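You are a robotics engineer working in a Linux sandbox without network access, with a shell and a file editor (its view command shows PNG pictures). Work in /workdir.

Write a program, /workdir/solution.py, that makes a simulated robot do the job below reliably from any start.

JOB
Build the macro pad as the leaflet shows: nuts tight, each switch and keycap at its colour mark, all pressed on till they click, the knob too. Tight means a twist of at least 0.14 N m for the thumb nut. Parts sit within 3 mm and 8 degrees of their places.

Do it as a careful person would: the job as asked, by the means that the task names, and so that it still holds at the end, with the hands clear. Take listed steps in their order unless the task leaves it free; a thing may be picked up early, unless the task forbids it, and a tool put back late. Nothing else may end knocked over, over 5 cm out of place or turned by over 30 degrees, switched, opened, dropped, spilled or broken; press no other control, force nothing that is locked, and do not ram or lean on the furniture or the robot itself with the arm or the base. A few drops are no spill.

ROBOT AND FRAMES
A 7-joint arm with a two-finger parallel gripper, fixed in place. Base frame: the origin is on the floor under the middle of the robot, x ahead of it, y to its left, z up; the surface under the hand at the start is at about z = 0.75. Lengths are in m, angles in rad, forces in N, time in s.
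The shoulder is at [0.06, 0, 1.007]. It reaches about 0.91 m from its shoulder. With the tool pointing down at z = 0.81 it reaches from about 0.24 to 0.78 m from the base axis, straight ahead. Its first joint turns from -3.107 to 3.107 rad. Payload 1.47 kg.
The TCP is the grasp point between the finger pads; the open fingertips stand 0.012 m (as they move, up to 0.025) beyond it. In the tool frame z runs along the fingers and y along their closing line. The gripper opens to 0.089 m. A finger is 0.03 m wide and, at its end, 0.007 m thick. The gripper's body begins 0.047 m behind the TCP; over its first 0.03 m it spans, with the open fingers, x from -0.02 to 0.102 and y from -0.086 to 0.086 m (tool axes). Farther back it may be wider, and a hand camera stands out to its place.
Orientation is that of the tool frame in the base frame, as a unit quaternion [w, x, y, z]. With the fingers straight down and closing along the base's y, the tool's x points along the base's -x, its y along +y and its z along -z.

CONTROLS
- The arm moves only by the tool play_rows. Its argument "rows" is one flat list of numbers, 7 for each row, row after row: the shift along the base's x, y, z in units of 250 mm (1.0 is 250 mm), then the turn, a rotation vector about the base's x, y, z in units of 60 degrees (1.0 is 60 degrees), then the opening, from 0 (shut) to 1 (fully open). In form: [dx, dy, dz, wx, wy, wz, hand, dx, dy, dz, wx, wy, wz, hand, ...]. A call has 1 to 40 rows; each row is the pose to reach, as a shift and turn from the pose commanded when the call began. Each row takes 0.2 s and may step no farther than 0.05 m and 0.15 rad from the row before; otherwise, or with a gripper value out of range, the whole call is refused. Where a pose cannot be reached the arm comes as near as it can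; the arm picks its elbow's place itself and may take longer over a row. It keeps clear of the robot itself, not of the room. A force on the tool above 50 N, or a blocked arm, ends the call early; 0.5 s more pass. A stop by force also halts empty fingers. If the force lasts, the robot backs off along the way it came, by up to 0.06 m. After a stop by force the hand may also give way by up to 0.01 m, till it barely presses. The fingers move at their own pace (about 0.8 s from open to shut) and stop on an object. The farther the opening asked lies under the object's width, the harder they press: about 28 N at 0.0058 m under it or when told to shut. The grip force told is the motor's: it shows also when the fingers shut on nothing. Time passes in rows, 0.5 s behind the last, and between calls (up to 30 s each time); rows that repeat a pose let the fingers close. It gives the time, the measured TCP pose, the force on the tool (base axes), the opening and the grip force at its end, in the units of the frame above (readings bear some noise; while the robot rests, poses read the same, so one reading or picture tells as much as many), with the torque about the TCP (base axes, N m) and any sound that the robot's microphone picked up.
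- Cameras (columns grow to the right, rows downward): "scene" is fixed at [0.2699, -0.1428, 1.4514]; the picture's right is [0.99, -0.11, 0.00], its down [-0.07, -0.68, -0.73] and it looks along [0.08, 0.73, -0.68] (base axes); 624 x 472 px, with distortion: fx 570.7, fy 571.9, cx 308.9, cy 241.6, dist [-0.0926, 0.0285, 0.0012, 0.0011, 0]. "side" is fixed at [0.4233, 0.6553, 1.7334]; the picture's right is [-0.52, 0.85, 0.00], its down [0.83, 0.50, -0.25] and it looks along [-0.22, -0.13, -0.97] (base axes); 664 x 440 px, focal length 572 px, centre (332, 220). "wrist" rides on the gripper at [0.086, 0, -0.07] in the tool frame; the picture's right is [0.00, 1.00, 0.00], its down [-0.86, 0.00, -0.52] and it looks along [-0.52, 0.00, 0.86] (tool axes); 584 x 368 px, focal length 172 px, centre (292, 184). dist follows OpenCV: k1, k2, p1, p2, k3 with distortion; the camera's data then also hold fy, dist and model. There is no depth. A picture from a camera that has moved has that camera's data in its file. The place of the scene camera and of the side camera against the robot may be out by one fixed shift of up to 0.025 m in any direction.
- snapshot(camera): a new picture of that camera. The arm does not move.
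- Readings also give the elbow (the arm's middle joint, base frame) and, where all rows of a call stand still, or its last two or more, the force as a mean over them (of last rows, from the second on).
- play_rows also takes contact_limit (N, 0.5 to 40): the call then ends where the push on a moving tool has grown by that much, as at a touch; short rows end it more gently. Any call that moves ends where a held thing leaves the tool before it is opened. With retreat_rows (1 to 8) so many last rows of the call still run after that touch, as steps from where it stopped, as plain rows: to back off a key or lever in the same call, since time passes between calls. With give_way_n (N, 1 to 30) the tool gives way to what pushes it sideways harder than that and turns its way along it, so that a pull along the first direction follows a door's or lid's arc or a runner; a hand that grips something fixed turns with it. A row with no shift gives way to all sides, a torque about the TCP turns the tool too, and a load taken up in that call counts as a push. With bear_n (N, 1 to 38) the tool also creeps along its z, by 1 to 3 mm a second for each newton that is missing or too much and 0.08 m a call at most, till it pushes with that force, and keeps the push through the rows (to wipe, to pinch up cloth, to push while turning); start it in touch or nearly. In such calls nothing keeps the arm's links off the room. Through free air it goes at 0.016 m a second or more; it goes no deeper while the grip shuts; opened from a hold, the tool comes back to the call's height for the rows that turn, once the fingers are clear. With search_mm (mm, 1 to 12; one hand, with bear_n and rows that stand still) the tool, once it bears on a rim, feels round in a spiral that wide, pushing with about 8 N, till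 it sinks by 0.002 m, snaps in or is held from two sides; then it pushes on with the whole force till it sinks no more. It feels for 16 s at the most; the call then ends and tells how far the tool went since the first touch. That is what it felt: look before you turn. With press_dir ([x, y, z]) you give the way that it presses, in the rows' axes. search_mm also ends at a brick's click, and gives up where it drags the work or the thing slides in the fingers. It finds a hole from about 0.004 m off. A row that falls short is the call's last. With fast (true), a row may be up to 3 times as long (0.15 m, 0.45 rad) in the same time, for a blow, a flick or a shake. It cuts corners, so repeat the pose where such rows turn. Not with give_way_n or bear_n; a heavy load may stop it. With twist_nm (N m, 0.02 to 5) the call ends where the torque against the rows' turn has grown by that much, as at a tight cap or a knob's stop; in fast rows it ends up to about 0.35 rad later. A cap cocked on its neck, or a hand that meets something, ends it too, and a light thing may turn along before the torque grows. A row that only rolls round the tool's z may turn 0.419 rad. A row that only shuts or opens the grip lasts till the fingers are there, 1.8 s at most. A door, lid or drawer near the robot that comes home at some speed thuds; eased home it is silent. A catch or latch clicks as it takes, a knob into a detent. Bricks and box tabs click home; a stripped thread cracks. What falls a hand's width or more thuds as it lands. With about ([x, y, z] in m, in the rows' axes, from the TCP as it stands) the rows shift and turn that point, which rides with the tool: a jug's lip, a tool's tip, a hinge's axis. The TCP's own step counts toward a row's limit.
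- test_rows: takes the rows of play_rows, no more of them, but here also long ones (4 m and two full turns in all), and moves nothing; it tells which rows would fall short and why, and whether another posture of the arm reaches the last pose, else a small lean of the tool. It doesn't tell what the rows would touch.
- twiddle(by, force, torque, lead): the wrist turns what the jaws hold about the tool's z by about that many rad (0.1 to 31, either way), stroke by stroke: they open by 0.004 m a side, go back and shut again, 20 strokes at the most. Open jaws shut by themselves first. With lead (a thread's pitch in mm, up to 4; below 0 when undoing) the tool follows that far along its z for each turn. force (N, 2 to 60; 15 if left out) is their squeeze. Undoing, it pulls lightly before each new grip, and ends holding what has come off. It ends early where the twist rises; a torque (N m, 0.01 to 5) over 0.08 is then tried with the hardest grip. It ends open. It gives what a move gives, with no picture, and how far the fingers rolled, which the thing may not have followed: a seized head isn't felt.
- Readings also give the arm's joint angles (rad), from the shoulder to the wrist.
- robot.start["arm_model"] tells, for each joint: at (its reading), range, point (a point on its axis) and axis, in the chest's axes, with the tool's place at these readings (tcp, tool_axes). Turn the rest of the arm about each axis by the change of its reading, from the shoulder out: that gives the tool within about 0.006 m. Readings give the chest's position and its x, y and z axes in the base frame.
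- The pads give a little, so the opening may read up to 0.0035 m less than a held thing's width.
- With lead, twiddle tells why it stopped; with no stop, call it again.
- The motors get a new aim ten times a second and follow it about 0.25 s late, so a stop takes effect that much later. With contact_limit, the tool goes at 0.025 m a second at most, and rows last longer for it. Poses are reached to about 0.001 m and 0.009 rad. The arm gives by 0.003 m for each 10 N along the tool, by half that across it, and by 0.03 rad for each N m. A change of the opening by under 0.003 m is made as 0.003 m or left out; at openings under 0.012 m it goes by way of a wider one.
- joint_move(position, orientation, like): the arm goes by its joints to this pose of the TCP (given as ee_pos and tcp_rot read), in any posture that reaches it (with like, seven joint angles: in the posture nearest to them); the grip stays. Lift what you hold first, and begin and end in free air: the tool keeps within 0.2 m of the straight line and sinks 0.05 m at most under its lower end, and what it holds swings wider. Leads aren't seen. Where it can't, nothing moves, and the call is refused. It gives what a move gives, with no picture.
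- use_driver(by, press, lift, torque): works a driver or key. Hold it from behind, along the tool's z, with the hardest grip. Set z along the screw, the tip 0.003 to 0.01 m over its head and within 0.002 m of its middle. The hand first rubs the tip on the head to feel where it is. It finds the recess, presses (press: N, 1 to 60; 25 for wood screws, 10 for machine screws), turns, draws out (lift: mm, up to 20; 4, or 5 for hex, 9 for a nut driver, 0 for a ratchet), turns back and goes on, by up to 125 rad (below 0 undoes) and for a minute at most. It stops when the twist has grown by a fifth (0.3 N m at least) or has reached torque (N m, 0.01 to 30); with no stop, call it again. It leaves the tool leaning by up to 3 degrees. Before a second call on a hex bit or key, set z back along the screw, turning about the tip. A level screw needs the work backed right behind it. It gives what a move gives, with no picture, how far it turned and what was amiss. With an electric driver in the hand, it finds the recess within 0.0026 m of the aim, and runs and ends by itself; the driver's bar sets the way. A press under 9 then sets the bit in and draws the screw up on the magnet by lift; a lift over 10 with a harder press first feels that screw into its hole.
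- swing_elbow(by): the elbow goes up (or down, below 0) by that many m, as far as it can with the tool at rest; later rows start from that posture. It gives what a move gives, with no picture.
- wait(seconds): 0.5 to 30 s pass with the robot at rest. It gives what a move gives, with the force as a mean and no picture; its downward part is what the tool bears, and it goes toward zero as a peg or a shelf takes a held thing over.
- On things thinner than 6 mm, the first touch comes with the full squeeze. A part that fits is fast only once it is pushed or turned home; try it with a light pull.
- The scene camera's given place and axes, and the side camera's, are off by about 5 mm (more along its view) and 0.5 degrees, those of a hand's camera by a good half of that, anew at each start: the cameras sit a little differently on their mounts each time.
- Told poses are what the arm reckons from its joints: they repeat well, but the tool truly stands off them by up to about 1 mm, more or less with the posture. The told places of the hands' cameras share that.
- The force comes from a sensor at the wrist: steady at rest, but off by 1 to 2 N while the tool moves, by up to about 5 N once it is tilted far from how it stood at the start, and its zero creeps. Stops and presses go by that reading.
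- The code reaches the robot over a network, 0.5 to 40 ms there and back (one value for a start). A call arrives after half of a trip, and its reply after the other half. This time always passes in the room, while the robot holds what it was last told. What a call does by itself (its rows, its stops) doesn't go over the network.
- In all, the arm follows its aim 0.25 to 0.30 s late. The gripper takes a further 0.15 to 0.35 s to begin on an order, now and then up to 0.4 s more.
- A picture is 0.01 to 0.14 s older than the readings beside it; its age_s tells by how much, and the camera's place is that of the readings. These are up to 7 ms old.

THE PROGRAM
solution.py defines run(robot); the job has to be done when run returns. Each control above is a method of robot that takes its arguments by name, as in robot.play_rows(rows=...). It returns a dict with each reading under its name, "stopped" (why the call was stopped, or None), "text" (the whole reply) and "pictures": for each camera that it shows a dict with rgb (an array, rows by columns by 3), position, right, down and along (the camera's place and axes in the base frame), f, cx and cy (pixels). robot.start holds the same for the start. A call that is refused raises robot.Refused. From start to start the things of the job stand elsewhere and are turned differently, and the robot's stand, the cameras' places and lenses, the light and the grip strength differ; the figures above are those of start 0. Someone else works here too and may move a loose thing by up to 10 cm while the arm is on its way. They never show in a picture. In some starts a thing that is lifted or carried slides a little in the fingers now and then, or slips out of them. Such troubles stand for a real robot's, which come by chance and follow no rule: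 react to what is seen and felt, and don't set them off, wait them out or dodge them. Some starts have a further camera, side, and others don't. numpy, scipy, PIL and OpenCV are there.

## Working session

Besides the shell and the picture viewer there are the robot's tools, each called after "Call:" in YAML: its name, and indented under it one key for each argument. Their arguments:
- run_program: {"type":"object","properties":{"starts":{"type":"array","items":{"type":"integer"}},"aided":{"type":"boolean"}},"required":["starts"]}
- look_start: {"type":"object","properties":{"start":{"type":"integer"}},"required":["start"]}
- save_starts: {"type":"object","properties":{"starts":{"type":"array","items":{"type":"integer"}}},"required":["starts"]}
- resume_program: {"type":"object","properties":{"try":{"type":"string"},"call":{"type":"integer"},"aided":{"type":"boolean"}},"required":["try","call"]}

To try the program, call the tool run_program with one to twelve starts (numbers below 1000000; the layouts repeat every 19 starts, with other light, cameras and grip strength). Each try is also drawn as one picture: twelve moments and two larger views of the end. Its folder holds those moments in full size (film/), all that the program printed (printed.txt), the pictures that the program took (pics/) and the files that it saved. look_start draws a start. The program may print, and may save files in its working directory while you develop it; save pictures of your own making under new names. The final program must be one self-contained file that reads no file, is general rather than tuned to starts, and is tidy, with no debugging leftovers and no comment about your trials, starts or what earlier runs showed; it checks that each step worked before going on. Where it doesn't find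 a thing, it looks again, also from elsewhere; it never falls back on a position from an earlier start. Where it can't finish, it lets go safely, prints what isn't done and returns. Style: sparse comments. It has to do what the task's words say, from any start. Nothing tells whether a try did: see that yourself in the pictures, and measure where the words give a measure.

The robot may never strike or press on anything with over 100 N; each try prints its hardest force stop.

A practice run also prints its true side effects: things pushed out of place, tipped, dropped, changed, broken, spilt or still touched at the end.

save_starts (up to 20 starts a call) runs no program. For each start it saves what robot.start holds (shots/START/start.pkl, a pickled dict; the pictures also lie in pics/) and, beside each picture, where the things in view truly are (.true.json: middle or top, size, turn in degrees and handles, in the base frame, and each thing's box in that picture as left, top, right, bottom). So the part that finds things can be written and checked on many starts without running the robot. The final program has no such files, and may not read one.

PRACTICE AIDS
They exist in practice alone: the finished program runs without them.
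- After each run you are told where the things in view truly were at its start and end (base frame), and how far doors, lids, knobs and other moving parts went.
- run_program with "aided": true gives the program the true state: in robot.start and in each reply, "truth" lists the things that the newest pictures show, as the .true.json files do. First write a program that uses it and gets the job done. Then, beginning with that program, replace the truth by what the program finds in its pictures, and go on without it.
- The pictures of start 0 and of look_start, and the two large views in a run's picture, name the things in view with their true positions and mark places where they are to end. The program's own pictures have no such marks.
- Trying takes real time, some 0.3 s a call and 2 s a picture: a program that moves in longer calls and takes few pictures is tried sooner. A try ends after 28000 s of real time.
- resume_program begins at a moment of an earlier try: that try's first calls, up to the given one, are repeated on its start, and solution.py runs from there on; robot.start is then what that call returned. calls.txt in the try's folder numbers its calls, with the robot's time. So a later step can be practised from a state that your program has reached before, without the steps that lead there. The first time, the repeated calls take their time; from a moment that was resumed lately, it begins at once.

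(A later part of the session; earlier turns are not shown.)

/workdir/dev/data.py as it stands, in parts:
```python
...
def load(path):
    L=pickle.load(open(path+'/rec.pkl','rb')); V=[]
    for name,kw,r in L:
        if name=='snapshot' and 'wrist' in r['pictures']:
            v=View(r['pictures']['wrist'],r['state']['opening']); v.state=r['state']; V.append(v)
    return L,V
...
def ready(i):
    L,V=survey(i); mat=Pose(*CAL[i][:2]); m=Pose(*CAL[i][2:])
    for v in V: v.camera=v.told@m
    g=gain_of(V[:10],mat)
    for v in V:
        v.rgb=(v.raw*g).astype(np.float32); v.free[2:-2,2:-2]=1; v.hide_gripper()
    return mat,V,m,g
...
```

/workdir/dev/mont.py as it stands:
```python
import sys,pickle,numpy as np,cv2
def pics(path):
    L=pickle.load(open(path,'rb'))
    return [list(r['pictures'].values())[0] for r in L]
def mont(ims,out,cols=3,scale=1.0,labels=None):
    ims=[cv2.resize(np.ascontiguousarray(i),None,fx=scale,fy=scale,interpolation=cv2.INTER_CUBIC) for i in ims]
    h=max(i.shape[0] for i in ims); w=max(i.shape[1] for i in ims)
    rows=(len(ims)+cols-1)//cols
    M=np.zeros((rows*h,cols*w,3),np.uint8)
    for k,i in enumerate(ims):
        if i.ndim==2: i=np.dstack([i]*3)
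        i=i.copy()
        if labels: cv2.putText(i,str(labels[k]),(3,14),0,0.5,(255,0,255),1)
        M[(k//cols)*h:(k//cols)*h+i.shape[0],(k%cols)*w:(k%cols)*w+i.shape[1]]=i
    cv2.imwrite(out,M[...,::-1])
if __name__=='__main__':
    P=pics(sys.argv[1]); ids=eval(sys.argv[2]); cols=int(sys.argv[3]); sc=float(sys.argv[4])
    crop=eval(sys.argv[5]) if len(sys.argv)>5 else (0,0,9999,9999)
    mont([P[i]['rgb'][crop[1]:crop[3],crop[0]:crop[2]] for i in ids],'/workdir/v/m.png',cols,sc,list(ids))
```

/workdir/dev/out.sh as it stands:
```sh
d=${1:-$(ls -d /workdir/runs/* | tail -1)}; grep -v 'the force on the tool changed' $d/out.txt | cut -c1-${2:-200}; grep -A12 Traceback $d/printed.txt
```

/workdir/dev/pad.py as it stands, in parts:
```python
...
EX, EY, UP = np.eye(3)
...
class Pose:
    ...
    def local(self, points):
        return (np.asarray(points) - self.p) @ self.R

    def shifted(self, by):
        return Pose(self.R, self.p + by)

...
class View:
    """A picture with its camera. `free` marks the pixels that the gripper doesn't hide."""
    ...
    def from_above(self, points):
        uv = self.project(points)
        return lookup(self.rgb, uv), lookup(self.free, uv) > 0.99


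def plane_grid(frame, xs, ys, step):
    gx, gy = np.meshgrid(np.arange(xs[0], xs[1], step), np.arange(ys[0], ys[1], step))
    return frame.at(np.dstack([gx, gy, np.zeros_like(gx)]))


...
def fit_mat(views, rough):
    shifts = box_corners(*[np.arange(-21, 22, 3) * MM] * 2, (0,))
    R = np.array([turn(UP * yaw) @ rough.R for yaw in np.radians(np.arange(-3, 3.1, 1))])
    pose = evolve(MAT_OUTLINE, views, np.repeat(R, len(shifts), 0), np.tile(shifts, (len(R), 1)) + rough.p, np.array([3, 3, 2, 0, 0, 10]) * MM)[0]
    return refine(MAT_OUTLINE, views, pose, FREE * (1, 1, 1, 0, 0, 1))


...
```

View /workdir/v/m.png

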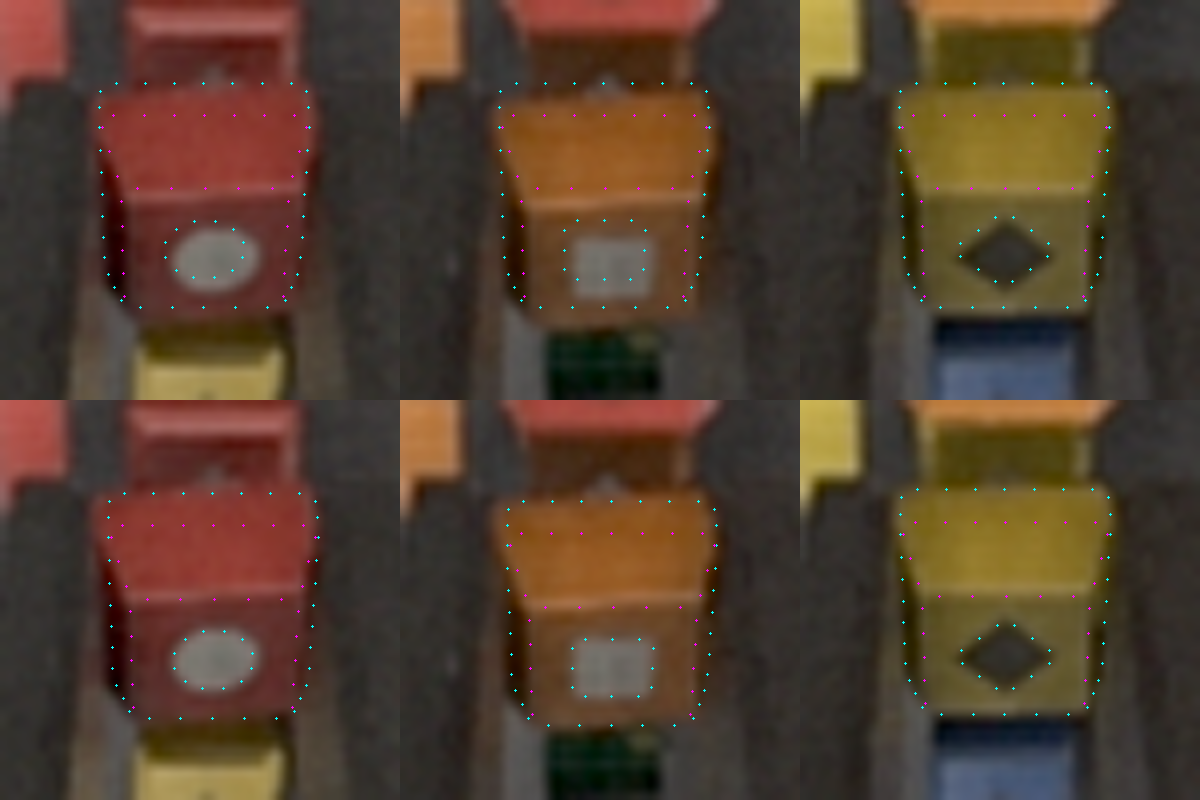

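```bash
cd /workdir; cat runs/012_start31/solution.py; bash dev/out.sh runs/012_start31 | grep -v '^  #' | cut -c1-150 | head -30; bash dev/out.sh runs/012_start50 | grep -v '^  #' | cut -c1-150| head -30; grep -h 'left the tool' runs/0*/out.txt | cut -c1-330; grep -n 'base' runs/008_start12/solution.py; cat dev/build.py
```

```text
import sys; sys.path.insert(0,'/workdir/dev')
from exp import *
def run(robot):
    robot=begin(robot); job=Station(robot); arm=job.arm
    try:
        V=job.get_bearings(); mat=job.mat
        job.layers={l.name:find_layer(l,V,mat)[1] for l in LAYERS}
        base=find_base(V,mat,list(job.layers.values()))[1]
        job.parts=[(k.name,p) for k,p in find_parts(V,mat,list(KEYCAPS.values())+list(SWITCHES.values())+[NUT,NUT,KNOB],lambda q:on_layer(base,q) or on_layer(job.layers['switch plate'],q))]
        C=[]
        for x in(0.1,0.0,-0.09):
            arm.fly(job.over(base.at((-x-0.05,0,0)),base.yaw+np.pi,0.075),grip=0.07); C.append(job.look())
        base=job.base=refine(BASE_BLOCK+STUDS,C,base,FREE*(1,1,1,0,0,1)); print('base',show(base))
        for layer,seat,top in((BOARD,0.014,0.0293),(SPACER,0.0156,0.0293),(PLATE,0.0191,0.0326)):
            p=job.layers[layer.name]
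            if abs(wrap(p.yaw-base.yaw))>2:
                b=job.base; job.base=b@Pose.flat(0,0,0,np.pi); held=pick_layer(job,layer,job.layers[layer.name],below=0.003) ; job.base=b
            else: held=pick_layer(job,layer,p,below=0.003)
            held=in_hand(job,layer,held); arm.fly(arm.aim.shifted(0.02*UP))
            place_layer(job,layer,held,seat,top)
        checkpoint(job,'d')
        p=[p for n,p in job.parts if n=='thumb nut' and p.tilt<0.1][0]; yaw=base.yaw+np.pi
        held=pick_small(job,NUT,p,yaw,0.002); held=in_hand_small(job,NUT,held)
        mouth=Pose(turn(UP*yaw),base.at(HOLES[1]+UP*(0.0293+0.0053))); t=mouth.shifted(0.004*UP)@held.inverse()
        arm.fly(t.shifted(0.025*UP),t); held=in_hand_small(job,NUT,held); job.held=held; job.mouth=mouth
        checkpoint(job,'e')
        for off in[(0,0),(1,0),(2,0),(3,0),(0,1),(0,2),(-1,0),(-2,0),(0,-1),(0,-2)]:
            t=mouth@Pose.flat(off[0]*MM,off[1]*MM,0.003,0)@held.inverse(); arm.move(t,rest=1); settle(arm,t)
            arm.move(arm.aim.shifted(-0.011*UP),step=0.0015,contact_limit=3); p=mouth.inverse()@arm.pose@held
            print('OFF',off,'->',mm(p.p),arm.force,bool(arm.stopped))
            arm.move(arm.aim.shifted((0.003-p.p[2])*UP),step=0.003,rest=1,contact_limit=6)
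            if arm.stopped: print('STUCK',arm.force); break
    finally: robot.save()
base [459.7 445.9 756.6] r[  0.     0.   -44.97]
circuit board [269.8 614.7 762.1] r[ -0.1   -0.6  -44.81] 0.7519164686207666
grip 0.054 25.7 [0.4 0.  0.2]
in hand [0.3 0.6 1.3] r[ 0.49  0.62 -0.25] 0.73
in hand [-0.5  0.1 -0.6] r[-0.14 -0.14 -0.04] 0.73
  try 0 [0. 0.] -> [  0.2   0.2 -11. ] r[-0.08  0.05 -0.09] [ 0.3  0.2 -0.6] [-0.02  0.05  0.  ] False
circuit board placed [ 0.1  0.1 11.9] r[ 0.14 -0.45 -0.12]
spacer [151.3 519.7 763.7] r[  0.05   0.04 142.03] 0.9013992819944913
grip 0.054 25.1 [-0.5 -0.1  0.8]
in hand [ 0.  -0.4  0.6] r[ 0.31 -0.07 -0.05] 0.88
in hand [ 0.9  0.5 -0.6] r[-0.64 -0.02 -0.05] 0.88
  try 0 [0. 0.] -> [ 0.8  0.4 -0.7] r[ 0.26  0.36 -0.35] [-0.5  0.3 -0.8] [ 0.02 -0.01  0.  ] True
  try 1 [-0.1  0. ] -> [ 0.   0.2 -0.9] r[0.3  0.26 0.16] [-0.1 -0.2 -0.3] [0.02 0.   0.  ] True
  try 2 [-0.1 -0.6] -> [-0.1 -0.6 -9.9] r[ 0.3   0.26 -0.35] [ 0.2  0.1 -0.7] [ 0.03 -0.01  0.04] False
spacer placed [-0.   0.  15.1] r[-0.12  0.05 -0.09]
switch plate [216.4 569.1 764. ] r[ -0.23   0.65 -45.02] 0.715361313396311
grip 0.054 25.6 [0.1 0.1 0.2]
in hand [ 0.1  0.4 -0.4] r[ 0.15 -0.47 -0.03] 0.72
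in hand [-0.  -0.   0.1] r[-0.29  0.04  0.11] 0.73
  try 0 [0. 0.] -> [ 0.  -0.4 -9.2] r[ 0.33 -0.04  0.04] [ 0.3 -0.4 -0.7] [ 0.02  0.03 -0.01] False
switch plate placed [ 0.2 -0.4 18.5] r[-0.56  0.3   0.04]
CHECKPOINT d call 101
thumb nut 0.87 [583.6 299.6 760.9] r[0. 0. 0.]
grip 0.0213 20.6 [ 0.2 -0.2 -0.1]
in hand [-0.3 -0.2  0.1] r[-0.    0.38  0.  ] 0.88
in hand [-0.1 -0.  -0.2] r[-0.    0.64  0.  ] 0.69
CHECKPOINT e call 113
OFF (0, 0) -> [-0.3  0.1 -3. ] [ 0.5 -0.4 -0.3] True
STUCK [-1.2 -1.9 -1.3]
base [459.6 443.8 754.9] r[  0.     0.   -45.04]
circuit board [269.6 613.2 761.2] r[ -0.01  -0.57 -44.85] 0.7569011507625512
grip 0.054 23.0 [ 0.2 -0.1  0.2]
in hand [ 0.4 -0.7  1.4] r[ 6.14  0.67 -0.14] 0.64
in hand [-0.5  0.1 -0.3] r[ 0.12 -0.24  0.  ] 0.67
  try 0 [0. 0.] -> [-0.   0.2 -7.9] r[ 0.15 -0.12 -0.12] [-0.1  0.   0.2] [ 0.03 -0.02  0.  ] True
circuit board placed [-0.4  0.4 12.5] r[-0.05 -0.28  0.05]
spacer [151.2 518.6 762.9] r[  0.08   0.06 141.9 ] 0.9169148045528563
grip 0.054 22.8 [-0.1  0.3  0.4]
in hand [0.  0.7 0. ] r[ 0.75 -0.12  0.08] 0.81
in hand [ 0.2 -1.  -0.2] r[-1.14  0.16  0.03] 0.82
  try 0 [0. 0.] -> [ 0.3  0.5 -0. ] r[-0.32  0.24  0.09] [-0.9  0.4  0. ] [-0.04 -0.05 -0.02] True
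  try 1 [-0.3 -0.1] -> [ -0.4   0.4 -10.2] r[-0.32  0.24 -0.28] [ 0.1  0.4 -0.3] [-0.04  0.01  0.  ] False
spacer placed [-0.7  0.1 15.4] r[-0.07  0.01 -0.02]
switch plate [216.3 567.7 763.2] r[ -0.07   0.52 -45.08] 0.7078545467297562
grip 0.054 23.2 [0.2 0.6 0.3]
in hand [-0.3 -0.1 -0.6] r[-0.15 -0.16 -0.03] 0.72
in hand [ 0.4 -0.  -0.1] r[-0.16 -0.06 -0.07] 0.74
  try 0 [0. 0.] -> [-0.   0.6 -9.7] r[-0.23  0.    0.01] [-0.2  0.3 -0.4] [-0.04 -0.02  0.  ] False
switch plate placed [-0.1  0.8 19.3] r[-0.06  0.25 -0.16]
CHECKPOINT d call 95
thumb nut 0.84 [582.7 298.1 760.2] r[0. 0. 0.]
grip 0.0211 17.8 [-0.1  0.2  0. ]
in hand [0.2 0.3 0.2] r[ 0.   -0.03 -0.  ] 0.85
in hand [-0.1  0.3  0. ] r[-0.    0.45  0.  ] 0.64
CHECKPOINT e call 107
OFF (0, 0) -> [ 0.4  0.2 -1.7] [-0.3  0.7 -0.2] True
STUCK [ 1.6  0.9 -2.6]
  #47 t71.2 play_rows {} [0.4566, 0.444, 0.8248] F [-0.1, 0.2, -0.7] T 0.0 o 0.0196 0.0 stopped in row 3: the held thing left the tool; the commanded pose is now the measured one
  #61 t88.2 play_rows {} [0.4591, 0.447, 0.808] F [0.2, 0.8, 0.0] T 0.0 o 0.04 0.1 stopped in row 14: the held thing left the tool; the commanded pose is now 
  #141 t188.2 play_rows {} [0.2149, 0.5705, 0.8336] F [0.0, 0.2, 0.1] T 0.0 o 0.0396 0.1 stopped in row 5: the held thing left the tool; the commanded pose is now t
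  #163 t213.8 play_rows {} [0.5353, 0.3814, 0.8156] F [0.0, 0.3, -0.1] T 0.01 o 0.0112 0.1 stopped in row 5: the held thing left the tool; the commanded pose is now t
8:        base=find_base(V,mat,list(job.layers.values()))[1]; print('base',show(base))
9:        job.parts=[(k.name,p) for k,p in find_parts(V,mat,list(KEYCAPS.values())+list(SWITCHES.values())+[NUT,NUT,KNOB],lambda q:on_layer(base,q) or on_layer(job.layers['switch plate'],q))]
13:                arm.fly(job.over(base.at((x*np.cos(yaw)+0.05*np.cos(yaw),0,0)),base.yaw+yaw,0.075),grip=0.07); C.append(job.look())
14:            b=refine(BASE_BLOCK+STUDS,C,base,FREE*(1,1,1,0,0,1)); print('base',yaw,show(b),score(BASE_BLOCK,C,b),score(STUDS,C,b))
16:        job.base=b
17:        # touch the base top and the mat with shut fingers
import glob
src=''.join(open(f).read() for f in sorted(glob.glob('/workdir/src/*.py')))
open('/workdir/dev/pad.py','w').write(src.rstrip()+'\n')
```

```bash
cd /workdir/dev; cat > t10.py <<'E'
from data import *
ims=[]
for i in (12,18,8,2):
    mat,V,m,g=ready(i); mat=fit_mat(V[:10],mat)
    S=pickle.load(open(f'../shots/{i}/start.pkl','rb'))['pictures']
    v=View(S['side']); grid=plane_grid(mat.shifted(-0.006*UP),(-0.6,0.6),(-0.2,0.5),0.002)
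    im=np.ascontiguousarray(np.clip(v.from_above(grid)[0],0,255).astype(np.uint8)[::-1])
    for x in np.arange(-0.5,0.6,0.1): cv2.line(im,(int((x+0.6)/0.002),0),(int((x+0.6)/0.002),350),(255,0,255),1)
    for y in np.arange(-0.1,0.5,0.1): cv2.line(im,(0,350-int((y+0.2)/0.002)),(600,350-int((y+0.2)/0.002)),(255,0,255),1)
    print(i,mat.local(v.camera.p)); ims.append(im)
mont(ims,'/workdir/v/m.png',2,1.2)
E
python3 t10.py
```

```text
12 [-0.005 -0.307  0.996]
18 [-0.089 -0.337  0.977]
8 [-0.181 -0.237  0.99 ]
2 [ 0.125 -0.374  1.328]
```

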